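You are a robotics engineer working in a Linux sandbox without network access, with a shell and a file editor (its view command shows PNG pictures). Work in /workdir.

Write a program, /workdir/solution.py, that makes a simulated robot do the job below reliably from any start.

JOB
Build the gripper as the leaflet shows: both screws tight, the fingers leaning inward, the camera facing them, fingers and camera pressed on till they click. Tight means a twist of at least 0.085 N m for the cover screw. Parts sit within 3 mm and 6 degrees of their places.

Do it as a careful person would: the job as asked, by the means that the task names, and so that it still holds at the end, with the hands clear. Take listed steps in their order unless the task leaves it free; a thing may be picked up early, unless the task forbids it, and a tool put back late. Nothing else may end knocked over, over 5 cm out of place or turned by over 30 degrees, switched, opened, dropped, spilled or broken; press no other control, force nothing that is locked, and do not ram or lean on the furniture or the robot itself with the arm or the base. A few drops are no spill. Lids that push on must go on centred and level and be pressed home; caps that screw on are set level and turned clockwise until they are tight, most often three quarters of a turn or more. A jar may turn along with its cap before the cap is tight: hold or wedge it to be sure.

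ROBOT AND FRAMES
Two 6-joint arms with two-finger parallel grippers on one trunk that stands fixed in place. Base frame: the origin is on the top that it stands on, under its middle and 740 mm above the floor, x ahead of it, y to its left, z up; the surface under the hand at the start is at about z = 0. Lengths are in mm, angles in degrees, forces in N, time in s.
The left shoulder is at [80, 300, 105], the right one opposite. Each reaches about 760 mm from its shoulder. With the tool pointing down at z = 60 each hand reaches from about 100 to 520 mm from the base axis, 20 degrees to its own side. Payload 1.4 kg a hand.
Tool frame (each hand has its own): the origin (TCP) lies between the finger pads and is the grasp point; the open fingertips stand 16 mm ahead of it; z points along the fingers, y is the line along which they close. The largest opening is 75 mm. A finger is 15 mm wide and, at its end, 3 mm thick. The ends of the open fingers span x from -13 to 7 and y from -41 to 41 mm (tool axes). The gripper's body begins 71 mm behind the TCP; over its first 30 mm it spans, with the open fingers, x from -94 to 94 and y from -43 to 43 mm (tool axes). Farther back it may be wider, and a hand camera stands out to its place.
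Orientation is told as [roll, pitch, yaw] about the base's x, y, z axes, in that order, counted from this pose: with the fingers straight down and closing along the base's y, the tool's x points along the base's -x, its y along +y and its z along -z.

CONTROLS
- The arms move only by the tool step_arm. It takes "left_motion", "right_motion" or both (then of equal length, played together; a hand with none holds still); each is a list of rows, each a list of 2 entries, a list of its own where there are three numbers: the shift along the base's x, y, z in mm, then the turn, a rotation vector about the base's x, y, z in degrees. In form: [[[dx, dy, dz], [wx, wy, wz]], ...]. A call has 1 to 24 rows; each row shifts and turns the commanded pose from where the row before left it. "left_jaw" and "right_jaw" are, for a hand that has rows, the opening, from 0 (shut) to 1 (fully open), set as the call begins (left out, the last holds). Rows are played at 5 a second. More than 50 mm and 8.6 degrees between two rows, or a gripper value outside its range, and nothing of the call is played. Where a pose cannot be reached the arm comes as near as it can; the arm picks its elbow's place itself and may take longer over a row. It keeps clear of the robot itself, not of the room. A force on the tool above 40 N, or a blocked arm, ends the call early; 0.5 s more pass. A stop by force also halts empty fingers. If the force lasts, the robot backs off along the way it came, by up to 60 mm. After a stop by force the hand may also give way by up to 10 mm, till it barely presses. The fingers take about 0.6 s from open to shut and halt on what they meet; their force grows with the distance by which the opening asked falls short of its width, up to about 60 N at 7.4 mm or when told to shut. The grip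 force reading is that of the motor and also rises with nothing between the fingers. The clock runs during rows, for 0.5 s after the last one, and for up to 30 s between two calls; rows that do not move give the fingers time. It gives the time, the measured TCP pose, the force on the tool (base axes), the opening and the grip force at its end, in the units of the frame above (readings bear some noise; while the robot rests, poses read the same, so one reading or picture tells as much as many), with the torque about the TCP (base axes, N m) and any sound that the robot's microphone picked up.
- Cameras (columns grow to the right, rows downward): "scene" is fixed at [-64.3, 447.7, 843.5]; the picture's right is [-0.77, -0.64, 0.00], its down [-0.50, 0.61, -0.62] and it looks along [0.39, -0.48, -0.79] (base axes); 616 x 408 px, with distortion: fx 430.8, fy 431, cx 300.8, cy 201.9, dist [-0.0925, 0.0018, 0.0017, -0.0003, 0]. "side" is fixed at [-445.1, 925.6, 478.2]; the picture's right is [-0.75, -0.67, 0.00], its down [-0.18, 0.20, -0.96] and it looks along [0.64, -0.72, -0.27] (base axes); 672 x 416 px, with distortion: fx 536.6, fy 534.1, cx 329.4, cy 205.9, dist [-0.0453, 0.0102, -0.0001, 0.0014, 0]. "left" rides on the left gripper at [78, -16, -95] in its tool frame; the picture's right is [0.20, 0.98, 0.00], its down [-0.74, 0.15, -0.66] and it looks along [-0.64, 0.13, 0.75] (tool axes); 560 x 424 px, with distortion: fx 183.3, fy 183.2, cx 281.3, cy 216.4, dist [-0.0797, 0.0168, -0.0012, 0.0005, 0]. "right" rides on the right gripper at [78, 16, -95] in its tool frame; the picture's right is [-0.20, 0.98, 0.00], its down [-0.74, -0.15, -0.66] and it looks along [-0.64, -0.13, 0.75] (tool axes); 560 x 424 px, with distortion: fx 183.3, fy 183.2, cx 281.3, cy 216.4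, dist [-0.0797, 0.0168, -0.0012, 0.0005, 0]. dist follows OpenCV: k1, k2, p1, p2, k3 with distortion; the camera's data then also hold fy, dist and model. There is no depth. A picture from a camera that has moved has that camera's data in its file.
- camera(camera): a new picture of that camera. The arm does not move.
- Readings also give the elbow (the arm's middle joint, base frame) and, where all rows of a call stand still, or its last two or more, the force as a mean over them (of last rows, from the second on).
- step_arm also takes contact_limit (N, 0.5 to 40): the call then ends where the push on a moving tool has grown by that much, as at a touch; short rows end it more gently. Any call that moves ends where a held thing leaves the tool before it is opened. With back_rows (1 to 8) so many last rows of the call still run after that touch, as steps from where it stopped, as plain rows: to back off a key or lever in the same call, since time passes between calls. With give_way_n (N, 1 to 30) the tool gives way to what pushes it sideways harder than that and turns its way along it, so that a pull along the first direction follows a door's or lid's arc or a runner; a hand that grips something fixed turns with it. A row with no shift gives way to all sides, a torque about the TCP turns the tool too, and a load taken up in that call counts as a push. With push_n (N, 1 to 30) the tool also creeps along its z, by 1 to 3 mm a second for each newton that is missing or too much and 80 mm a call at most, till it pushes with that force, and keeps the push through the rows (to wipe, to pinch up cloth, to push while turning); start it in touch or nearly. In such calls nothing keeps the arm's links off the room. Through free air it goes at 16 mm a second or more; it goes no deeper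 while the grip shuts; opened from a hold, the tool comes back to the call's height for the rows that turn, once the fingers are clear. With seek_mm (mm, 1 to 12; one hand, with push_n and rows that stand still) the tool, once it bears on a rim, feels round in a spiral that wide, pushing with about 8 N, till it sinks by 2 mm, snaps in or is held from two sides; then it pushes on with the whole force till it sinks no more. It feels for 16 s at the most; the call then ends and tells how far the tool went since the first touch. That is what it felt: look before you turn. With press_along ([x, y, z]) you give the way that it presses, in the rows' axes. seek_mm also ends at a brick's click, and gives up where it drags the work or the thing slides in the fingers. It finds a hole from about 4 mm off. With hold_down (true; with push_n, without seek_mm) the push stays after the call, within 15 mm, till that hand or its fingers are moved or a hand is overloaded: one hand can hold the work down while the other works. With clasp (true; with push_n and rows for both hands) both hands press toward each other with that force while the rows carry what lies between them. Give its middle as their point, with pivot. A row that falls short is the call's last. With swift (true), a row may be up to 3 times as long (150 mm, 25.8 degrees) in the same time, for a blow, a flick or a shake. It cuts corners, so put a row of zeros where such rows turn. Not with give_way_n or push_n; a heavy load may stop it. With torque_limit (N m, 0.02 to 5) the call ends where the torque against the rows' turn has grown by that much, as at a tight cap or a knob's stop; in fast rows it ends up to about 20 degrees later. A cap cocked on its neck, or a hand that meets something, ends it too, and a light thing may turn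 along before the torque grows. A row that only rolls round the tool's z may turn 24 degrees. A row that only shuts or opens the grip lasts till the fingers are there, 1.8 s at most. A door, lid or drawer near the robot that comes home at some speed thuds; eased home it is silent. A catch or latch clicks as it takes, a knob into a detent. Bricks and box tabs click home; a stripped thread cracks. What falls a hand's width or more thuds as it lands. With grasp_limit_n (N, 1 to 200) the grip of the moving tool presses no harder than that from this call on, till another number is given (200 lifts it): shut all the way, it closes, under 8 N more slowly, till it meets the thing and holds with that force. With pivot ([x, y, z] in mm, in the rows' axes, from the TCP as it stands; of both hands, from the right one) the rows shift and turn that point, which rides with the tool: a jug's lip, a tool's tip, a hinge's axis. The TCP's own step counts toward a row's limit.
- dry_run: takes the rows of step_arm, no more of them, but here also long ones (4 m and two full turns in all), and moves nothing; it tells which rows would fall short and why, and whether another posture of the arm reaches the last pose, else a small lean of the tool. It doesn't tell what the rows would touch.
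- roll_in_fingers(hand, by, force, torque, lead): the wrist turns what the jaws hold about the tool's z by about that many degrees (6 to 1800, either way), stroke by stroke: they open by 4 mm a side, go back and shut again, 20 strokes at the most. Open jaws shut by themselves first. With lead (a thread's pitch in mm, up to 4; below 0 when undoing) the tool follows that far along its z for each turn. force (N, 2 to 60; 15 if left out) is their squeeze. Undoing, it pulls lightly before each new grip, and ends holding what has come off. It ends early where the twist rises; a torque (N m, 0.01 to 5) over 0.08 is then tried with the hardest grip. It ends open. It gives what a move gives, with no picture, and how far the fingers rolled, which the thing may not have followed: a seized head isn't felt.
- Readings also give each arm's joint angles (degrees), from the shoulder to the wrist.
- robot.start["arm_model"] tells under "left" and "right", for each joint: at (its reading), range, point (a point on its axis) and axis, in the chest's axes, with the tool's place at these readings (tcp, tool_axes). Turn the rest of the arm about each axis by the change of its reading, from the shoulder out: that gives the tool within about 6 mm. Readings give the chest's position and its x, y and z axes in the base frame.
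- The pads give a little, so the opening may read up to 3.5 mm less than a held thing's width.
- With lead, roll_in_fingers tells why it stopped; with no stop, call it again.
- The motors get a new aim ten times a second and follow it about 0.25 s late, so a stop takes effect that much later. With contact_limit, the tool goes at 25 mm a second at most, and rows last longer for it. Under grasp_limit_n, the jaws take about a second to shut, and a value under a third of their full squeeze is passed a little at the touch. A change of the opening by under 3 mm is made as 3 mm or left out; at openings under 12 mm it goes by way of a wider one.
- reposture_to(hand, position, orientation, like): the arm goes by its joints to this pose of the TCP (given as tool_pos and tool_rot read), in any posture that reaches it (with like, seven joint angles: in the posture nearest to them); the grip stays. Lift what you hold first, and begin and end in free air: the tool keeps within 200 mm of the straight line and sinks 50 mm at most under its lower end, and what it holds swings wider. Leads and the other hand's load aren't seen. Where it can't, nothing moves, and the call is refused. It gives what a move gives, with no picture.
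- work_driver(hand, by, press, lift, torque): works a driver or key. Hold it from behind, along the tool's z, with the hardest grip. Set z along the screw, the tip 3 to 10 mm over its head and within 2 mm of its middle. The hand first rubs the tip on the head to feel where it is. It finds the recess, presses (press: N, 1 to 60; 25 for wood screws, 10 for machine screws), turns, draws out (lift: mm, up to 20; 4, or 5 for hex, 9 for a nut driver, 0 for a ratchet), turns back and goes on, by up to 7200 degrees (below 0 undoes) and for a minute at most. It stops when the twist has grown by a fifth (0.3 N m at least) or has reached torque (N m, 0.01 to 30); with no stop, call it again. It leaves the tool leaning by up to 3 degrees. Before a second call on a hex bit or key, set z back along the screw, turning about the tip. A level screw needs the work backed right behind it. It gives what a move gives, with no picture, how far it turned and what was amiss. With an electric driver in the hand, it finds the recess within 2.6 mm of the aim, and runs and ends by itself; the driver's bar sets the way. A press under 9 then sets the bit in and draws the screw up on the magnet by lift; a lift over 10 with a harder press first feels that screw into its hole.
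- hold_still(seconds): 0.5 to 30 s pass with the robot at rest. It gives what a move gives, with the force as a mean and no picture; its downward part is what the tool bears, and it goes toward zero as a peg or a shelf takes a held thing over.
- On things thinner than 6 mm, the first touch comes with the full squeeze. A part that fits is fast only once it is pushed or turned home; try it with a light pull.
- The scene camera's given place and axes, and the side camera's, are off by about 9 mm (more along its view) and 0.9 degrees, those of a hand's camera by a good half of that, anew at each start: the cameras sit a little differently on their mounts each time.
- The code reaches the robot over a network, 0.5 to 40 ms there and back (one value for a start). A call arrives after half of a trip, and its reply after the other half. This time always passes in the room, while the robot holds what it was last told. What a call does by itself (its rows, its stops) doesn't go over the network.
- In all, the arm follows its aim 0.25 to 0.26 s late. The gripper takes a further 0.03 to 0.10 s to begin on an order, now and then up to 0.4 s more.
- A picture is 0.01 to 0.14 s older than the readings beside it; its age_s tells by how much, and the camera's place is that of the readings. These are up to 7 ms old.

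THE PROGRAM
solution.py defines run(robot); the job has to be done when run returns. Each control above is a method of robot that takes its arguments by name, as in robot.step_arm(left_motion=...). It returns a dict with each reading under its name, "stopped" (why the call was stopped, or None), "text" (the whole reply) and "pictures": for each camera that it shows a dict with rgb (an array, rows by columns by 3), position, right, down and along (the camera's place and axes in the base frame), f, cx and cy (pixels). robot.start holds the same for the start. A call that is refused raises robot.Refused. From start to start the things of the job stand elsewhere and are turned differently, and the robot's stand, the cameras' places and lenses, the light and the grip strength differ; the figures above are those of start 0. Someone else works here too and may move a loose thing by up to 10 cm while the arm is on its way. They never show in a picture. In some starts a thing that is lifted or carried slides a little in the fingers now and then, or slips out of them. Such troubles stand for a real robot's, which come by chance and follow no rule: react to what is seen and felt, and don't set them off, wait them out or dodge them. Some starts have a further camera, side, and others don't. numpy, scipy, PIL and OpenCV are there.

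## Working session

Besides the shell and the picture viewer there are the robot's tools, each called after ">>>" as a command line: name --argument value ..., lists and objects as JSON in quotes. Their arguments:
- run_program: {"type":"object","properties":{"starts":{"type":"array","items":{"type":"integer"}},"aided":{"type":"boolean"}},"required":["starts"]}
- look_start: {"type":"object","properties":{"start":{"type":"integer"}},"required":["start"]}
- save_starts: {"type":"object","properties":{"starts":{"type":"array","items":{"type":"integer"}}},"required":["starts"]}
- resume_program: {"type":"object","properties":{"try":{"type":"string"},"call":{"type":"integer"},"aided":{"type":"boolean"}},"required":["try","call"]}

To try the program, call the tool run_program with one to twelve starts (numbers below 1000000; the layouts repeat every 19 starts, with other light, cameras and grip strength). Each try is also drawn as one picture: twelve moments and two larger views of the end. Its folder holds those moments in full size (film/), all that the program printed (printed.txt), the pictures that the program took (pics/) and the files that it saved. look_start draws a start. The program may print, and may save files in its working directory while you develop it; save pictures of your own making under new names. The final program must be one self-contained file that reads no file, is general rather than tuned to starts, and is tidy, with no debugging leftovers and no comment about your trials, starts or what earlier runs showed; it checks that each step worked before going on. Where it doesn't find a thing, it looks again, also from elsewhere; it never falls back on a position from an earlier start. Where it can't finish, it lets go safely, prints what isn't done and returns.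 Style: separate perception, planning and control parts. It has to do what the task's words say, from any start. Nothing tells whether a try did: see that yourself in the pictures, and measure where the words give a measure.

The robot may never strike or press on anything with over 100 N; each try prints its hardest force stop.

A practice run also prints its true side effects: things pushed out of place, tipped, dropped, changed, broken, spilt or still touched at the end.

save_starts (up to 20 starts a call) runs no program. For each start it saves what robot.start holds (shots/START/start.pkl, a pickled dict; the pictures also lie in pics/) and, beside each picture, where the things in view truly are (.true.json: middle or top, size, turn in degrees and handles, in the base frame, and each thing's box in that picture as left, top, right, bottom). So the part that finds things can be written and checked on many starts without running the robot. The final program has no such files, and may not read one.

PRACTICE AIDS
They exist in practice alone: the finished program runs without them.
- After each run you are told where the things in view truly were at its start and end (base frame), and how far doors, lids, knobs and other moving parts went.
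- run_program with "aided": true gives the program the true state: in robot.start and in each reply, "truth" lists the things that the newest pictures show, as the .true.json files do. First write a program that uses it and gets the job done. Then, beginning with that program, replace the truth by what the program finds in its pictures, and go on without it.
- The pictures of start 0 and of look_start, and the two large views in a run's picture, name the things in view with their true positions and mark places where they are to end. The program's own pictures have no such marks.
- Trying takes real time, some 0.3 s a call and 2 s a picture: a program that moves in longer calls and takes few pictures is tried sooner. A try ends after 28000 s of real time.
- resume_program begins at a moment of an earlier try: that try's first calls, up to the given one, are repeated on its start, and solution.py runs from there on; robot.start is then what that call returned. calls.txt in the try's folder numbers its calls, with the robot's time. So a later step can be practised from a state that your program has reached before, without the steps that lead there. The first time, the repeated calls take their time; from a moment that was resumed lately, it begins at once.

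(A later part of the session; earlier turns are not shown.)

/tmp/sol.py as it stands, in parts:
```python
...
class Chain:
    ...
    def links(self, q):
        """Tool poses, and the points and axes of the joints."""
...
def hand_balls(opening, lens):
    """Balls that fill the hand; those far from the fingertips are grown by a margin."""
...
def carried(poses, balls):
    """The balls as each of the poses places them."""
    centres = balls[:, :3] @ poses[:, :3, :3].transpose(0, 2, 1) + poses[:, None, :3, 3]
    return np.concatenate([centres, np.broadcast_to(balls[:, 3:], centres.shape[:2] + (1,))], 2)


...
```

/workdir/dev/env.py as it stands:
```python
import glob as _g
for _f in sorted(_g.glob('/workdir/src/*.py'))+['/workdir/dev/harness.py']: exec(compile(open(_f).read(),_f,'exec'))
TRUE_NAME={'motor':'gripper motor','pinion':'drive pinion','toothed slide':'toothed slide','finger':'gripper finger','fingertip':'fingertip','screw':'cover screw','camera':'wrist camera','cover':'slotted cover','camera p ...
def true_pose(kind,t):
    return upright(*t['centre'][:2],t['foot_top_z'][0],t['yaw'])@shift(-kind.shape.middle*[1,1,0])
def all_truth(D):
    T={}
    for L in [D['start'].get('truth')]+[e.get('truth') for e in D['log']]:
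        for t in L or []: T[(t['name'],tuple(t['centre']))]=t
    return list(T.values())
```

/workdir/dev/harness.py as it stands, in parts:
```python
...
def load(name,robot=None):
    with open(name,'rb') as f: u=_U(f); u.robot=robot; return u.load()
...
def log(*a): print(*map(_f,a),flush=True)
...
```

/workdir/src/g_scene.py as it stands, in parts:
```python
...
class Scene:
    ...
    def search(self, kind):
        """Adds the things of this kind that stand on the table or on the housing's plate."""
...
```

```bash
cd /workdir/dev; cat > t26.py <<'E'
from env import *
import re
D=load('../runs/036_start4/dry.pkl'); B=load('../runs/036_start4/B.pkl'); arm=B.arm('right'); lens=B.mounts['right'][:3,3]; hb=hand_balls(75,lens)
rows=[]
for text,q,g,U,ib,T in D:
    m=re.search(r"\(row (\d+): the arm would meet",text)
    if m:
        k=int(m[1])-2
        if k<1: continue
        ok=0
    elif 'every' in text: k=len(q)-1; ok=1
    else: continue
    tools,pts,_=arm.links(q[k]); c=carried(tools,hb)[0,ib[k]]
    rows.append((ok,tuple(hb[ib[k],:3].round()),g[k-1],g[k],U[k],q[k][[0,1,2,3,4]],c[:3]-arm.foot))
for r in sorted(rows,key=lambda r:(r[0],r[1],r[3])): log(r[0],np.array(r[1]).astype(int),*r[2:5],r[5].round().astype(int),r[6].round().astype(int))
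E
python t26.py
```

```text
0 [-86 50 -66] 92.44 88.44 89.30 [72 -17 146 53 110] [26 119 65]
0 [-72 52 -58] 47.66 43.25 43.25 [28 -31 146 65 88] [57 51 100]
0 [-54 -52 -58] 47.67 43.03 43.18 [-15 -27 150 64 109] [58 -45 85]
0 [-54 -52 -58] 76.81 71.96 71.96 [70 -21 144 62 109] [63 83 96]
0 [-54 -52 -58] 78.95 74.06 74.06 [95 -19 140 66 109] [16 106 107]
0 [-54 52 -58] 51.67 47.20 48.45 [3 -30 151 60 100] [77 1 75]
0 [-54 52 -58] 51.86 47.29 47.30 [58 -31 149 62 100] [47 65 87]
0 [-37 -52 -58] 51.26 46.22 46.22 [18 -27 146 68 109] [78 11 97]
0 [-37 -52 -58] 73.13 68.30 68.38 [47 -25 148 57 92] [68 72 80]
0 [-37 -52 -58] 84.12 79.51 81.98 [-77 -6 152 49 58] [62 -81 40]
0 [-37 52 -58] 50.01 45.07 45.88 [10 -28 151 63 71] [69 28 79]
0 [-20 52 -58] 48.20 43.24 43.30 [33 -32 150 62 88] [68 30 86]
0 [-12 -36 -85] 43.78 39.15 39.15 [-10 -48 155 60 126] [59 -45 115]
0 [-12 -36 -85] 48.48 43.60 43.60 [71 -42 158 54 127] [54 61 91]
0 [-3 -50 -64] 47.13 42.67 42.67 [49 -45 152 59 104] [69 28 99]
0 [-3 -50 -64] 47.69 43.22 43.22 [-10 -21 146 62 84] [75 -17 92]
0 [-3 -50 -64] 48.09 43.33 43.34 [33 -38 152 62 128] [73 7 89]
0 [-3 -50 -64] 49.06 44.49 48.04 [-19 0 151 60 59] [67 21 71]
0 [-3 -50 -64] 49.19 44.57 44.57 [-41 -15 145 64 76] [68 -38 94]
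0 [-3 -50 -64] 50.01 45.00 45.00 [48 -33 150 60 110] [56 55 87]
0 [-3 -50 -64] 50.70 45.96 46.19 [35 -25 148 69 126] [71 31 83]
0 [-3 -50 -64] 52.33 48.29 48.29 [-41 -21 146 64 86] [46 -68 94]
0 [-3 -50 -64] 53.79 48.70 48.70 [47 -32 147 61 110] [60 58 96]
0 [-3 -50 -64] 69.73 65.01 67.58 [4 -2 152 54 55] [62 65 69]
0 [-3 -50 -64] 75.65 70.96 71.35 [26 -4 144 58 68] [68 75 76]
0 [-3 -50 -64] 81.61 76.59 76.59 [100 -23 142 62 110] [-23 110 99]
0 [-3 -50 -64] 83.58 78.71 78.71 [49 -13 144 57 72] [31 107 89]
0 [-3 -50 -64] 89.76 84.83 84.83 [72 -15 144 55 81] [-2 118 84]
0 [-3 50 -64] 43.05 38.46 43.42 [52 -1 153 60 120] [62 13 70]
0 [-3 50 -64] 46.17 41.30 42.71 [39 -29 152 56 88] [57 44 76]
0 [-3 50 -64] 50.04 45.46 45.46 [-8 -29 149 59 89] [79 3 90]
0 [-3 50 -64] 50.67 45.80 45.80 [-25 -28 148 59 88] [73 -31 92]
0 [-3 50 -64] 51.41 46.71 46.71 [31 -29 146 62 89] [62 52 102]
0 [-3 50 -64] 52.41 47.72 47.72 [-11 -29 146 62 89] [81 -4 102]
0 [-3 50 -64] 53.01 48.49 48.50 [33 -13 145 62 104] [74 32 86]
0 [-3 50 -64] 56.03 51.58 51.58 [54 -18 146 60 96] [45 72 86]
0 [-3 50 -64] 58.98 54.26 54.93 [54 -13 150 58 114] [77 29 80]
0 [-3 50 -64] 71.59 66.94 66.94 [72 -3 144 62 117] [67 72 87]
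0 [-3 50 -64] 76.75 71.75 71.75 [83 -21 143 58 88] [18 105 97]
0 [-3 50 -64] 79.05 74.29 74.29 [86 -8 140 61 105] [29 104 90]
0 [-3 50 -64] 82.03 77.14 77.14 [83 -15 144 59 108] [60 91 97]
0 [-3 50 -64] 90.58 85.69 85.78 [82 -16 146 52 100] [57 102 77]
0 [-3 50 -64] 94.23 89.47 89.79 [94 -4 142 54 106] [21 119 71]
0 [-2 -52 -58] 51.43 47.23 47.27 [-36 -6 143 67 74] [68 -39 85]
0 [-2 -52 -58] 69.26 64.88 64.97 [-78 3 139 66 69] [39 -87 80]
0 [-1 -50 -44] 44.43 40.51 46.48 [-27 -4 148 61 77] [57 -25 50]
0 [-1 -50 -44] 45.95 42.16 44.25 [7 -12 148 62 81] [65 -2 57]
0 [-1 -50 -44] 73.78 69.38 72.60 [19 12 138 66 68] [77 52 56]
0 [2 -44 -21] 44.01 39.88 51.03 [-30 4 146 62 75] [51 -13 29]
0 [5 -39 14] 41.27 36.96 44.77 [-7 -4 148 62 79] [37 14 4]
0 [5 -39 14] 44.03 39.45 42.64 [9 -14 145 68 83] [45 11 23]
0 [5 -39 14] 47.60 43.59 24.03 [-30 -2 144 66 85] [34 -34 11]
0 [5 -39 14] 48.60 44.17 40.01 [29 -12 145 67 84] [45 23 19]
0 [5 -39 14] 66.84 62.24 50.41 [-52 8 134 72 81] [44 -55 28]
0 [5 -39 14] 70.96 66.35 51.57 [-55 12 136 66 81] [43 -55 3]
0 [5 39 14] 61.82 57.07 29.36 [-8 7 137 69 102] [59 -24 21]
0 [86 16 -104] 33.68 28.97 42.27 [1 -43 161 28 74] [64 -13 49]
0 [86 16 -104] 36.31 32.77 51.24 [47 -45 162 34 65] [64 21 40]
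0 [86 16 -104] 37.64 33.18 31.14 [73 -13 139 52 90] [28 67 126]
0 [86 16 -104] 39.16 34.08 34.08 [40 -24 145 39 87] [61 52 98]
0 [86 16 -104] 39.17 34.66 38.19 [9 -42 156 32 71] [74 -8 67]
0 [86 16 -104] 37.18 34.72 36.59 [78 -36 155 42 98] [-43 57 77]
0 [86 16 -104] 39.91 35.10 35.02 [25 -10 140 48 90] [65 45 113]
0 [86 16 -104] 39.30 35.83 35.86 [81 -30 150 43 79] [52 56 89]
0 [86 16 -104] 38.58 35.95 36.01 [52 -34 151 47 77] [73 10 90]
0 [86 16 -104] 40.78 36.09 39.13 [-22 -41 155 31 73] [64 -43 68]
0 [86 16 -104] 39.40 36.38 37.72 [4 -33 154 40 97] [50 54 79]
0 [86 16 -104] 40.85 36.64 32.54 [77 -14 137 54 90] [13 71 134]
0 [86 16 -104] 39.54 37.00 35.92 [-6 -23 147 55 89] [35 -59 121]
0 [86 16 -104] 41.80 37.43 36.11 [77 -13 139 52 90] [-6 78 123]
0 [86 16 -104] 43.92 40.11 35.15 [3 -15 137 56 90] [67 25 138]
0 [86 16 -104] 44.79 40.56 32.37 [64 -4 136 58 91] [24 73 134]
0 [86 16 -104] 43.27 41.19 40.80 [10 -26 150 54 89] [44 -57 114]
0 [86 16 -104] 45.74 42.43 55.73 [64 -43 160 36 62] [64 43 44]
0 [86 16 -104] 49.13 46.58 24.82 [21 -6 140 65 87] [33 53 154]
0 [86 16 -104] 48.62 46.66 48.61 [5 -55 159 48 117] [53 62 61]
0 [86 16 -104] 50.43 46.82 32.38 [-30 -6 135 61 90] [69 -22 149]
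0 [86 16 -104] 52.14 47.93 34.97 [5 3 136 60 96] [79 -19 138]
0 [86 16 -104] 52.62 48.91 33.07 [66 -6 134 62 91] [30 69 150]
0 [86 16 -104] 52.21 48.98 38.92 [-8 -11 140 60 94] [49 -55 145]
0 [86 16 -104] 53.18 49.31 25.98 [27 12 137 66 87] [52 60 143]
0 [86 16 -104] 54.79 50.64 39.20 [61 2 137 60 97] [68 49 137]
0 [86 16 -104] 53.53 51.42 52.10 [98 -54 162 46 118] [-67 54 48]
0 [86 16 -104] 56.32 53.14 27.06 [19 -1 135 67 90] [58 41 159]
0 [86 16 -104] 56.76 53.44 26.24 [33 0 134 67 91] [56 45 159]
0 [86 16 -104] 56.46 53.48 53.47 [85 -20 147 52 91] [-65 65 112]
0 [86 16 -104] 57.16 53.93 45.34 [63 -12 141 60 95] [74 26 144]
0 [86 16 -104] 58.15 54.36 25.21 [38 12 135 68 89] [48 67 149]
0 [86 16 -104] 59.45 56.28 36.31 [14 -5 139 65 98] [66 -30 157]
0 [86 16 -104] 61.22 57.23 34.36 [9 10 138 65 103] [79 -29 148]
0 [86 16 -104] 61.40 57.30 33.54 [64 9 133 65 96] [52 70 147]
0 [86 16 -104] 63.10 58.99 26.83 [5 18 134 68 100] [88 -14 147]
0 [86 16 -104] 67.33 63.84 50.86 [87 -9 136 62 94] [50 71 154]
0 [86 16 -104] 71.70 66.81 72.01 [61 -30 155 19 76] [61 86 50]
0 [86 16 -104] 71.09 66.82 31.44 [51 21 131 70 96] [66 75 146]
0 [86 16 -104] 69.81 67.06 67.06 [103 -34 151 47 103] [-93 53 88]
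0 [86 16 -104] 79.86 75.52 82.16 [41 -34 158 20 105] [51 99 44]
0 [86 16 -104] 88.62 85.24 87.91 [60 -30 154 41 55] [101 68 48]
1 [5 -39 14] 37.09 32.64 38.56 [13 -3 148 62 81] [32 13 -1]
```

```bash
cd /workdir; ls; wc -l src/*.py; cat build.py; cat src/a_geometry.py src/b_shape.py
```

```text
build.py
dev
keep
pics
runs
shots
show_true.py
solution.py
src
start0
   117 src/a_geometry.py
   133 src/b_shape.py
   201 src/c_parts.py
   155 src/d_arm.py
   252 src/e_vision.py
   228 src/f_belief.py
   346 src/g_scene.py
    53 src/h_clutter.py
   394 src/i_plan.py
   215 src/j_control.py
   437 src/k_job.py
  2531 total
"concatenate src into one file without the development statements"
import glob,re,sys,ast
text=''.join(open(f).read() for f in sorted(glob.glob('/workdir/src/*.py')))
out=[]
for line in text.split('\n'):
    s=line.strip()
    if s.startswith(('log(','snap(','checkpoint(','self.debug')) or s.endswith('# dev'): continue
    out.append(line)
text='\n'.join(out)
ast.parse(text)
open(sys.argv[1] if len(sys.argv)>1 else '/workdir/solution.py','w').write(text)
print(len(out),'lines; longest',max(map(len,out)))
"""Builds the gripper of the leaflet with two soft arms and their hand cameras.

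Parts of the program: geometry, shapes, perception, planning, control, the job.
Lengths are in mm and angles in degrees unless a name says otherwise.
"""
import copy
import itertools
from dataclasses import dataclass
from functools import cached_property, partial

import cv2
import numpy as np
from scipy import ndimage
from scipy.spatial import ConvexHull
from scipy.spatial.transform import Rotation

# ----------------------------------------------------------------------------
# Geometry
# ----------------------------------------------------------------------------

EX, EY, EZ = np.eye(3)
TOOL_DOWN = np.diag([-1.0, 1.0, -1.0])
norm = np.linalg.norm


def rot(vector):
    """Rotation matrix of a rotation vector."""
    return cv2.Rodrigues(np.radians(np.asarray(vector, float)))[0]


def rotvec(matrix):
    return Rotation.from_matrix(matrix).as_rotvec(degrees=True)


def frame(rotation=None, place=None):
    pose = np.eye(4)
    if rotation is not None:
        pose[:3, :3] = rotation
    if place is not None:
        pose[:3, 3] = place
    return pose


def upright(x, y, z, yaw=0.0):
    return frame(rot([0, 0, yaw]), [x, y, z])


def shift(vector):
    return frame(None, vector)


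def inv(pose):
    return frame(pose[:3, :3].T, -pose[:3, :3].T @ pose[:3, 3])


def apply(pose, points):
    return np.asarray(points, float) @ pose[:3, :3].T + pose[:3, 3]


def nudge(step):
    """The small motion given by a shift and a rotation vector."""
    return frame(rot(step[3:]), step[:3])


def as_step(pose):
    return np.r_[pose[:3, 3], rotvec(pose[:3, :3])]


def turned_about(point, vector):
    matrix = rot(vector)
    return frame(matrix, point - matrix @ point)


def skew(v):
    return np.array([[0, -v[2], v[1]], [v[2], 0, -v[0]], [-v[1], v[0], 0]])


def adjoint(pose):
    """Carries a small motion from the axes of pose into those of its parent."""
    matrix = np.zeros((6, 6))
    matrix[:3, :3] = matrix[3:, 3:] = pose[:3, :3]
    matrix[:3, 3:] = np.radians(skew(pose[:3, 3]) @ pose[:3, :3])
    return matrix


def unit(v):
    v = np.asarray(v, float)
    return v / (norm(v, axis=-1, keepdims=True) + 1e-12)


def orthonormal(matrix):
    u, _, v = np.linalg.svd(matrix)
    return u @ v


def wrap(angle, period=360.0):
    return (angle + period / 2) % period - period / 2


def yaw_of(pose):
    return np.degrees(np.arctan2(pose[1, 0], pose[0, 0]))


def angle_between(a, b):
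    return np.degrees(np.arccos(np.clip((unit(a) * unit(b)).sum(-1), -1, 1)))


def levelling(up):
    """The shortest turn that makes a direction point upward."""
    axis = np.cross(up, EZ)
    return rot((unit(axis) if norm(axis) > 1e-6 else EX) * angle_between(up, EZ))


def directions(count):
    """So many directions, spread evenly."""
    z, turn = 1 - (2 * np.arange(count) + 1) / count, np.arange(count) * np.pi * (3 - np.sqrt(5))
    return np.c_[np.sqrt(1 - z * z) * np.cos(turn), np.sqrt(1 - z * z) * np.sin(turn), z]


# ----------------------------------------------------------------------------
# Shapes
# ----------------------------------------------------------------------------

def ring(outline, z):
    outline = np.asarray(outline, float)
    return np.c_[outline, np.full(len(outline), z)]


def oblong(length, width, radius=0.0, at=(0, 0)):
    """Anticlockwise outline of a rectangle with round corners."""
    points = []
    for k, (sx, sy) in enumerate([(1, 1), (-1, 1), (-1, -1), (1, -1)]):
        for a in np.radians(90 * k + (np.linspace(0, 90, 4) if radius else np.zeros(1))):
            points.append([sx * (length / 2 - radius) + radius * np.cos(a),
                           sy * (width / 2 - radius) + radius * np.sin(a)])
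    return np.array(points) + at


def disc(diameter, at=(0, 0), sides=16):
    a = np.arange(sides) * 2 * np.pi / sides
    return diameter / 2 / np.cos(np.pi / sides) ** 0.5 * np.c_[np.cos(a), np.sin(a)] + at


class Shape:
    """A solid made of lofts and holes, kept as signed triangles and as edges."""

    def __init__(self):
        self._triangles, self._edges = [], []

    @classmethod
    def joined(cls, posed):
        """One shape made of several that are only shifted."""
        whole = cls()
        for shape, pose in posed:
            by = pose[:3, 3]
            whole._triangles += [(a + by, b + by, c + by, *rest) for a, b, c, *rest in shape._triangles]
            whole._edges += [(a + by, b + by, *rest) for a, b, *rest in shape._edges]
        return whole

    def prism(self, outline, bottom, top, **options):
        return self.loft([ring(outline, bottom), ring(outline, top)], **options)

    def socket(self, length, width, depth, paint):
        """Adds a pocket that opens downward, around the origin."""
        return self.prism(oblong(length, width), -depth, 0, kind="pocket", paint=paint, mute=(0,), pose=frame(rot([180, 0, 0])))

    def loft(self, rings, kind="solid", paint=0, soft=(), mute=(), pose=None):
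        """Adds a body through the rings, from the lowest up.

        kind is solid, boss (stands on another body), pocket, bore, or cover (only hides).
        The creases of the soft rings are blunt; mute rings give no edges at all.
        """
        rings = np.array(rings, float)
        up = EZ
        if pose is not None:
            rings, up = apply(pose, rings), pose[:3, 2]
        ahead = np.roll(rings, -1, axis=1)
        sides = unit(np.cross(ahead[1:] - rings[:-1], rings[1:] - ahead[:-1]))
        hollow = kind in ("pocket", "bore")
        if hollow:
            sides = -sides
        under = up if kind in ("boss", "pocket") else -up
        count = rings.shape[1]
        for k, i in itertools.product(range(len(rings) - 1), range(count)):
            self._triangles.append((rings[k, i], ahead[k, i], ahead[k + 1, i], sides[k, i], 1))
            self._triangles.append((rings[k, i], ahead[k + 1, i], rings[k + 1, i], sides[k, i], 1))
        caps = [(rings[-1], up, -1 if hollow else 1)]
        if kind != "boss":
            caps.append((rings[0], under, -1 if kind == "bore" else 1))
        for points, normal, sign in caps:
            for b, c in zip(points[1:-1], points[2:]):
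                winding = np.sign(np.cross(b - points[0], c - points[0]) @ up)
                self._triangles.append((points[0], b, c, normal, sign * winding))
        if kind == "cover":
            return self
        faces = [np.tile(under, (count, 1)), *sides, np.tile(up, (count, 1))]
        for k, i in itertools.product(range(len(rings)), range(count)):
            if k not in mute:
                self._edges.append((rings[k, i], ahead[k, i], faces[k][i], faces[k + 1][i], k in soft, paint))
            if k + 1 < len(rings):
                self._edges.append((rings[k, i], rings[k + 1, i], sides[k, i - 1], sides[k, i], False, paint))
        return self

    def finish(self, spacing=1.5):
        a, b, c, self.normal, self.sign = map(np.array, zip(*self._triangles))
        self.corners = np.stack([a, b, c], 1)
        self.low, self.high = self.corners.min((0, 1)), self.corners.max((0, 1))
        hull = ConvexHull(self.corners.reshape(-1, 3))
        self.hull, self.facets = hull.points[hull.vertices], np.unique(hull.equations[:, :3].round(5), axis=0)
        self.middle = (self.low + self.high) / 2
        self.radius = norm(self.high - self.low) / 2
        self.start, self.end, first, second, soft, paint = map(np.array, zip(*self._edges))
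        length = norm(self.end - self.start, axis=1)
        counts = np.maximum(1, np.round(length / spacing)).astype(int)
        self.edge = np.repeat(np.arange(len(counts)), counts)
        self.along = np.concatenate([(np.arange(n) + 0.5) / n for n in counts])
        k = self.edge
        self.point = self.start[k] + (self.end - self.start)[k] * self.along[:, None]
        self.tangent = unit(self.end - self.start)[k]
        self.length = (length / counts)[k]
        self.first, self.second, self.soft, self.paint = first[k], second[k], soft[k], paint[k]
        self.crease = (self.first * self.second).sum(1) < np.cos(np.radians(35))
        return self

    def hides(self, eye, points, spare=0.0):
        """Which of the points lie behind this body as seen from eye, or within spare of being so."""
        rays = points - eye
        distance = norm(rays, axis=1)
        near = norm(np.cross(rays, self.middle - eye), axis=1) < (self.radius + spare) * distance
        hidden = np.zeros(len(points), bool)
        if not near.any():
            return hidden
        corners = self.corners - eye
        height = (corners[:, 0] * self.normal).sum(1)
        front = height < -1e-6
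        corners = corners[front]
        walls = np.cross(corners, np.roll(corners, -1, axis=1))
        walls *= np.sign((walls[:, 0] * corners[:, 2]).sum(1))[:, None, None]
        rays = (rays * (1 - 0.4 / distance)[:, None])[near]
        if spare:
            aside = spare * unit(np.cross(rays, [0.3, 0.5, 0.8]))
            above = np.cross(unit(rays), aside)
            rays = np.vstack([rays + aside, rays - aside, rays + above, rays - above])
        rays = rays.astype(np.float32)
        inside = rays @ (self.normal[front] / height[front, None]).T.astype(np.float32) > 1
        for k in range(3):
            inside &= rays @ walls[:, k].T.astype(np.float32) > 0
        behind = inside.astype(np.float32) @ self.sign[front].astype(np.float32) > 0.5
        hidden[near] = behind.reshape(-1, near.sum()).any(0)
        return hidden
```

```bash
cd /workdir; cat src/c_parts.py src/d_arm.py
```

```text
# ----------------------------------------------------------------------------
# The parts, and where the leaflet puts them
# ----------------------------------------------------------------------------

WOOD, DARK, PALE, BLUE, TEAL, GOLD, ORANGE, RED, BLACK = range(9)
TRAY, RIM, LID = 52.05, 62.55, 66.5
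FORWARD = frame(rot([90, 0, 0]))


def chamfered(length, width, bottom, top, chamfer, at=(0, 0), radius=0.0):
    outline = oblong(length, width, radius, at)
    return [ring(outline, bottom), ring(outline, top - chamfer),
            ring(oblong(length - 2 * chamfer, width - 2 * chamfer, 0.6 * radius, at), top)]


def eared_outline():
    body, ear = oblong(124, 63, 4), oblong(22, 80, 5.7)
    return np.vstack([body[:4], [[11, 31.5]], ear[:8], [[-11, 31.5]], body[4:12],
                      [[-11, -31.5]], ear[8:], [[11, -31.5]], body[12:]])


def housing_shape():
    shape = Shape().prism(oblong(159.1, 121.2, at=(0, 9.05)), 0, 8, paint=PALE, mute=(0,))
    for x, y in itertools.product((70, -70), (60.05, -41.95)):
        shape.prism(disc(8.5, (x, y), 12), 8, 12, kind="boss", paint=DARK, soft=(1,))
    shape.prism(eared_outline(), 20.1, RIM, paint=PALE)
    shape.prism(oblong(111, 47.8), TRAY, RIM, kind="pocket", paint=PALE, soft=(0,))
    shape.prism(oblong(40.55, 24.6), 25, TRAY, kind="pocket", paint=PALE, mute=(0,))
    for k in (1, -1):
        shape.prism(disc(6.3, (0, 32 * k), 12), RIM - 10, RIM, kind="pocket", paint=PALE, mute=(0,))
        shape.prism(disc(4.1, (50 * k, 27.5 * k), 8), RIM, RIM + 3.3, kind="boss", paint=PALE, soft=(0, 1))
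    shape.prism(oblong(22.15, 18.25, at=(0, 53)), 20.1, TRAY, paint=PALE)
    shape.prism(oblong(14.3, 8.35, at=(0, 53)), 30, TRAY, kind="pocket", paint=PALE, mute=(0,))
    return shape.finish(2.5)


def motor_shape():
    shape = Shape().prism(oblong(40, 24.2, 1.5), 0, 27, paint=DARK)
    shape.prism(disc(14.2), 27, 28.2, kind="boss", paint=PALE, soft=(0,))
    shape.loft(chamfered(6.1, 6.1, 28.2, 38, 1.25), kind="boss", paint=PALE, soft=(1,))
    return shape.finish(1.2)


def pinion_shape():
    tooth = np.array([[9.55, -1.42], [12, -1.46], [14, -0.55], [14, 0.55], [12, 1.46], [9.55, 1.42]])
    outline = np.vstack([tooth @ rot([0, 0, 30 * k])[:2, :2].T for k in range(12)])
    return Shape().prism(outline, 0, 8.9, paint=GOLD).prism(oblong(6.4, 6.4), 0, 8.9, kind="bore", paint=GOLD).finish(1)


def rack_shape():
    """Its origin lies under the peg."""
    outline = [[-54, -23.5], [8, -23.5], [8, 8.05], [-8, 8.05], [-8, -14.45]]
    for x in -14 - 2 * np.pi * np.arange(7):
        outline += [[x + 2.3, -14.45], [x + 0.67, -10.03], [x - 0.67, -10.03], [max(x - 2.3, -54), -14.45]]
    shape = Shape().prism(outline, 0, 9.9, paint=BLUE)
    return shape.loft(chamfered(10, 12, 9.9, 28, 1.5), kind="boss", paint=BLUE, soft=(1,)).finish(1.2)


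def cover_shape():
    shape = Shape().prism(eared_outline(), 0, 3.9, paint=PALE)
    for k in (1, -1):
        for outline in (disc(6.7, (0, 32 * k), 12), disc(4.7, (50 * k, 27.5 * k), 10), oblong(30.9, 13, at=(36 * k, 0))):
            shape.prism(outline, 0, 3.9, kind="bore", paint=PALE)
    knob = [ring(disc(d, sides=24), z) for d, z in ((21.9, 3.9), (21.9, 14.6), (20, 16))]
    return shape.loft(knob, kind="boss", paint=PALE, soft=(0, 1, 2)).finish(2)


def screw_shape():
    """A little slimmer than it is, as blur makes a black thing look."""
    shape = Shape().loft([ring(disc(d), z) for d, z in ((4.3, 0.2), (5.2, 0.8), (5.2, 12))], paint=BLACK, soft=(0, 1, 2))
    shape.loft([ring(disc(d), z) for d, z in ((9.5, 12), (9.5, 17.3), (8.6, 17.8))], paint=BLACK, soft=(1, 2))
    return shape.prism(disc(5.2), 15, 17.8, kind="pocket", paint=BLACK, mute=(0,), soft=(1,)).finish(0.8)


def finger_shape():
    """Its origin lies under its socket, and it leans toward -x."""
    foot = oblong(20, 22.1)
    shape = Shape().loft([ring(foot, 0), ring(foot, 18.1), ring(oblong(10, 16, at=(-19, 0)), 46.5)], paint=DARK)
    return shape.prism(oblong(6, 10, at=(-19, 0)), 46.5, 60, kind="boss", paint=DARK).socket(10.3, 12.3, 12.5, DARK).finish(1.2)


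def tip_shape():
    return Shape().loft(chamfered(14, 18, 0, 23, 2, radius=2), paint=ORANGE, soft=(1, 2)).socket(6.3, 10.3, 14, ORANGE).finish(1)


def post_shape():
    return Shape().loft([ring(oblong(11.6, 5.6), 0), *chamfered(14, 8, 1.2, 85, 1.2)], paint=PALE, soft=(1, 2)).finish(1.5)


def camera_shape():
    """Its lens looks along -y."""
    shape = Shape().loft(chamfered(42, 24, 0, 34, 1.5, radius=3), paint=TEAL, soft=(1, 2)).socket(14.3, 8.3, 10, TEAL)
    return shape.prism(disc(17.6, (0, 20.2)), 12, 20, kind="boss", paint=DARK, soft=(1,), pose=FORWARD).finish(1.2)


def holder_shape():
    return Shape().prism(oblong(170, 60), 0, 26, paint=PALE).finish(3)


def box(length, width, bottom, top, at=(0, 0)):
    return np.array([[at[0] - length / 2, at[1] - width / 2, bottom], [at[0] + length / 2, at[1] + width / 2, top]])


@dataclass(eq=False)
class Kind:
    """A sort of thing. It looks the same when turned by period, and also upside down if it flips.

    How such a thing lies is told by its "up": the direction in its own axes that points upward.
    """
    name: str
    shape: Shape
    colour: int
    period: float
    boxes: list
    count: int = 1
    flips: bool = False

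    @cached_property
    def likenesses(self):
        """The motions after which it looks and fits the same."""
        turns = np.array([upright(0, 0, 0, turn) for turn in np.arange(0, 360, self.period or 15)])
        return np.vstack([turns, turns @ turned_about(self.shape.middle, [180, 0, 0])]) if self.flips else turns

    def alignment(self, pose, other):
        """The likeness that turns a pose most nearly as the other is turned."""
        return self.likenesses[((pose @ self.likenesses) * other)[:, :3, :3].sum((1, 2)).argmax()]

    def unlike(self, pose, other):
        """The angle between two of its poses, as far as it shows."""
        return norm(rotvec((inv(other) @ pose @ self.alignment(pose, other))[:3, :3]))

    def apart(self, ups, up):
        """The angles between some ways to lie and another, as far as they show."""
        return angle_between(np.expand_dims(ups, -2), self.likenesses[:, :3, :3] @ up).min(-1)

    def lying(self, up):
        """Its pose on a level surface, with its middle over the origin."""
        axes = levelling(up)
        return frame(axes, [*-(axes @ self.shape.middle)[:2], -(self.shape.hull @ axes[2]).min()])

    def toppled(self, ups):
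        """How it comes to rest on a level surface, let go in each of these ways."""
        centre = np.average(np.mean(self.boxes, 1), 0, [np.prod(high - low) for low, high in self.boxes])
        levers = centre - self.shape.hull
        for step in np.geomspace(0.06, 0.004, 500):
            lever = levers[(ups @ levers.T).argmax(1)]
            ups = unit(ups - step * unit(lever - ups * (lever * ups).sum(1, keepdims=True)))
        return -self.shape.facets[(ups @ self.shape.facets.T).argmin(1)]

    @cached_property
    def rests(self):
        """The ways in which it is likely to lie, the upright one first."""
        ends, counts = np.unique(self.toppled(directions(1000)), axis=0, return_counts=True)
        rests = [EZ]
        for up in ends[np.argsort(-counts)]:
            if counts[self.apart(ends, up) < 12].sum() > 15 and self.apart(rests, up).min() > 12:
                rests.append(up)
        return rests


HOUSING = Kind("housing", housing_shape(), PALE, 360,
               [box(159, 121, 0, 8, (0, 9)), box(22, 18, 20, TRAY, (0, 53)), box(124, 63, 8, TRAY)]
               + [box(124, 7.6, TRAY, RIM, (0, 27.7 * k)) for k in (1, -1)]
               + [box(6.5, 63, TRAY, RIM, (58.75 * k, 0)) for k in (1, -1)]
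               + [box(22, 9, 20, RIM, (0, 35.5 * k)) for k in (1, -1)]
               + [box(4, 4, RIM, RIM + 3.3, (50 * k, 27.5 * k)) for k in (1, -1)]
               + [box(8.5, 8.5, 8, 12, at) for at in itertools.product((70, -70), (60, -42))])
HOLDER = Kind("tool holder", holder_shape(), PALE, 180, [box(170, 60, 0, 26)])
MOTOR = Kind("motor", motor_shape(), DARK, 180, [box(40, 24, 0, 27), box(6, 6, 27, 38)])
PINION = Kind("pinion", pinion_shape(), GOLD, 90, [box(28, 14, 0, 9), box(14, 28, 0, 9), box(23, 23, 0, 9)], flips=True)
RACK = Kind("toothed slide", rack_shape(), BLUE, 360,
            [box(62, 13.5, 0, 10, (-23, -16.75)), box(16, 31.5, 0, 10, (0, -7.75)), box(10, 12, 10, 28)], 2)
COVER = Kind("cover", cover_shape(), PALE, 180, [box(124, 63, 0, 4), box(22, 80, 0, 4), box(20, 20, 4, 16)])
SCREW = Kind("screw", screw_shape(), BLACK, 0, [box(5, 5, 0, 12), box(9, 9, 12, 18)], 2)
FINGER = Kind("finger", finger_shape(), DARK, 360,
              [box(20, 22, 0, 20), box(23, 21.5, 20, 29, (-4, 0)), box(20, 20, 29, 38, (-10.5, 0)),
               box(17, 18, 38, 46.5, (-16, 0)), box(6, 10, 46.5, 60, (-19, 0))], 2)
TIP = Kind("fingertip", tip_shape(), ORANGE, 180, [box(14, 18, 0, 23)], 2)
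POST = Kind("camera post", post_shape(), PALE, 180, [box(14, 8, 0, 85)], flips=True)
CAMERA = Kind("camera", camera_shape(), TEAL, 360, [box(42, 24, 0, 34), box(17, 8, 11.5, 29, (0, -16))])


KEY = Kind("key", Shape().prism(oblong(16, 56), 92, 106, paint=RED).finish(2), RED, 180, [box(20, 60, 88, 108), box(8, 8, 22, 88)])


JAW_PROFILE = np.array([[15.5, -4.3, 0, 2.75], [0.5, -17.9, 0, 5.3], [-11.3, -28.9, 0.8, 7.5],
                        [-31.5, -47.5, 2.1, 15.8], [-50.5, -67.6, 3.5, 24], [-64, -94, 3.5, 25], [-74, -94, 3.5, 25]])
JAW_FRONT = 6.6


def jaw_shape(side):
    """The robot's own finger on that side of the tool, the jaws being shut."""
    rings = [ring((np.array([[JAW_FRONT, inner], [JAW_FRONT, outer], [rear, outer], [rear, inner]]) * [1, side])[::side], z)
             for z, rear, inner, outer in JAW_PROFILE[::-1]]
    return Shape().loft(rings[2:], paint=DARK, mute=(0, 1, 2, 3)).loft(rings[:3], kind="cover").finish(1.5)


JAWS = {side: jaw_shape(side) for side in (1, -1)}
PALM = Shape().prism(oblong(102, 90, at=(-44, 0)), -100, -56).prism(disc(64, (-44, 0), 8), -200, -100).finish(50)


# ----------------------------------------------------------------------------
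# Planning: the arms, what they may touch, and their paths
# ----------------------------------------------------------------------------

JOINTS = [0, 1, 3, 4, 5, 6]


def tool_axes(yaw, pitch=0.0, roll=0.0):
    """The tool's axes when it heads along yaw, its fingers swung forward by pitch."""
    return rot([0, 0, yaw]) @ rot([0, -pitch, 0]) @ rot([roll, 0, 0]) @ TOOL_DOWN


class Chain:
    """Forward and inverse kinematics of one arm, for many postures at once."""

    def __init__(self, model, chest):
        self.at = np.array(model["at"])[JOINTS]
        self.low, self.high = np.array(model["range"])[JOINTS].T
        self.low[2] = max(self.low[2], 20.0)
        self.point = apply(chest, np.array(model["point"])[JOINTS])
        self.axis = unit(np.array(model["axis"])[JOINTS]) @ chest[:3, :3].T
        self.tool = chest @ frame(orthonormal(np.array(model["tool_axes"]).T), model["tcp"])
        self.cross = np.array([skew(a) for a in self.axis])
        self.foot = self.point[0] * [1, 1, 0]

    def corrected(self, footing, error):
        """The same arm on another footing, its joints being off their readings by error."""
        twin = copy.copy(self)
        twin.at, twin.tool = self.at - error, footing @ self.tool
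        twin.point, twin.axis = apply(footing, self.point), self.axis @ footing[:3, :3].T
        twin.cross = np.array([skew(a) for a in twin.axis])
        return twin

    def links(self, q):
        """Tool poses, and the points and axes of the joints."""
        turn = np.radians(np.atleast_2d(q) - self.at)[..., None, None]
        moves = np.zeros(turn.shape[:2] + (4, 4))
        moves[..., :3, :3] = np.eye(3) + np.sin(turn) * self.cross + (1 - np.cos(turn)) * (self.cross @ self.cross)
        moves[..., :3, 3] = self.point - (moves[..., :3, :3] @ self.point[..., None])[..., 0]
        moves[..., 3, 3] = 1
        for k in range(1, 6):
            moves[:, k] = moves[:, k - 1] @ moves[:, k]
        points = (moves[..., :3, :3] @ self.point[..., None])[..., 0] + moves[..., :3, 3]
        return moves[:, 5] @ self.tool, points, (moves[..., :3, :3] @ self.axis[..., None])[..., 0]

    def pose(self, q):
        return self.links(q)[0][0]

    def rates(self, q, point):
        """For each joint, the shift of a point on the tool and the tool's turn, per degree."""
        _, (points,), (axes,) = self.links(q)
        return np.c_[np.radians(np.cross(axes, point - points)), axes]

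    def guess(self, poses):
        reach = poses[:, :3, 3] - 130 * poses[:, :3, 2] - 44 * poses[:, :3, 0] - self.foot
        bearing = np.degrees(np.arctan2(reach[:, 1], reach[:, 0]))
        heading = np.degrees(np.arctan2(-poses[:, 0, 1], poses[:, 1, 1]))
        q = np.tile([0.0, 15, 90, 55, 90, 0], (len(poses), 1))
        q[:, 0] = bearing * self.axis[0, 2]
        q[:, 5] = wrap(heading - bearing) * self.axis[5, 2]
        return q

    def solve(self, poses, start=None):
        """Joint angles for the poses, and by how many degrees they keep off their limits."""
        poses = np.asarray(poses).reshape(-1, 4, 4)
        q = self.guess(poses) if start is None else np.array(np.broadcast_to(start, (len(poses), 6)))
        todo = np.arange(len(poses))
        for _ in range(25):
            tool, points, axes = self.links(q[todo])
            turn = np.cross(tool[:, :3, :3], poses[todo, :3, :3], axis=1).sum(2) / 2
            error = np.c_[poses[todo, :3, 3] - tool[:, :3, 3], 200 * turn]
            far = np.abs(error).max(1) > 0.01
            todo = todo[far]
            if not len(todo):
                break
            rows = np.concatenate([np.cross(axes, tool[:, None, :3, 3] - points), 200 * axes], 2)[far]
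            step = np.linalg.solve(rows @ rows.transpose(0, 2, 1) + 20 * np.eye(6), rows @ error[far, :, None])
            step = np.degrees(step[..., 0])
            q[todo] += step * np.minimum(1, 25 / np.abs(step).max(1, keepdims=True))
            q[todo] = np.clip(q[todo], self.low - 8, self.high + 8)
        room = np.minimum(q - self.low, self.high - q).min(1)
        room[todo] = -99
        return q, room


def line_of_balls(a, b, radius, gap):
    count = int(norm(np.subtract(b, a)) / gap) + 2
    return np.c_[np.linspace(a, b, count), np.full(count, radius)]


def jaw_balls():
    """Balls that fill the finger on the tool's +y side when the jaws are shut."""
    balls = []
    for z in (14, 11, 7, 2, -4, -12, -21, -32, -44, -58):
        rear, inner, outer = (np.interp(-z, -JAW_PROFILE[:, 0], column) for column in JAW_PROFILE.T[1:])
        r, y = (outer - inner) / 2, (outer + inner) / 2
        balls.append(line_of_balls([JAW_FRONT - 0.85 * r, y, z], [rear + r, y, z], r, max(4.5, 1.7 * r)))
    return np.vstack(balls + [[[-86, 13, -66, 13], [-3, 13, -64, 12]]])


JAW_BALLS = jaw_balls()


def hand_balls(opening, lens):
    """Balls that fill the hand; those far from the fingertips are grown by a margin."""
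    jaw = JAW_BALLS + [0, opening / 2, 0, 0]
    lens = lens + [8, 0, -9]
    balls = np.vstack([line_of_balls([x, -36, -85], [x, 36, -85], 17, 30) for x in (-12, -45, -78)]
                      + [line_of_balls([-44, 0, -115], [-44, 0, -175], 31, 35), [[-78, 0, -115, 24], [*lens, 20]],
                         line_of_balls(lens, [-15, 0, -122], 8, 16), jaw, jaw * [1, -1, 1, 1]])
    balls[:, 3] += 0.05 * np.maximum(norm(balls[:, [0, 2]] - [0, 15], axis=1) - 12, 0)
    return balls


def part_balls(kind, pose):
    """Balls that fill a held part."""
    balls = []
    for low, high in kind.boxes:
        counts = np.ceil((high - low) / np.clip((high - low).min(), 8, 14)).astype(int)
        cell = (high - low) / counts
        centres = low + cell * (np.array(list(np.ndindex(*counts))) + 0.5)
        balls.append(np.c_[apply(pose, centres), np.full(len(centres), 0.42 * norm(cell))])
    return np.vstack(balls)


def carried(poses, balls):
    """The balls as each of the poses places them."""
    centres = balls[:, :3] @ poses[:, :3, :3].transpose(0, 2, 1) + poses[:, None, :3, 3]
    return np.concatenate([centres, np.broadcast_to(balls[:, 3:], centres.shape[:2] + (1,))], 2)


class Boxes:
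    """Obstacles as boxes, each given by a pose and two opposite corners."""

    def __init__(self, boxes):
        self.into = np.array([inv(pose @ shift(np.add(low, high) / 2)) for pose, low, high in boxes], np.float32)
        self.half = np.array([np.subtract(high, low) / 2 for _, low, high in boxes], np.float32)

    def gap(self, balls):
        """Distance of each ball from the nearest box."""
        centres = balls[..., :3].reshape(-1, 3).astype(np.float32)
        local = (centres @ self.into[:, :3, :3].reshape(-1, 3).T).reshape(len(centres), -1, 3) + self.into[:, :3, 3]
        beyond = np.abs(local) - self.half
        outside = np.maximum(beyond, 0)
        distance = np.sqrt(np.einsum("nbk,nbk->nb", outside, outside)) + np.minimum(beyond.max(2), 0)
        return distance.min(1).reshape(balls.shape[:-1]) - balls[..., 3]


def gap_to_segment(balls, a, b):
    """Distance of balls (postures by balls) from one segment for each posture."""
    span, offset = (b - a)[:, None], balls[..., :3] - a[:, None]
    t = np.clip((offset * span).sum(2) / (span * span).sum(2), 0, 1)
    return norm(offset - t[..., None] * span, axis=2) - balls[..., 3]
```

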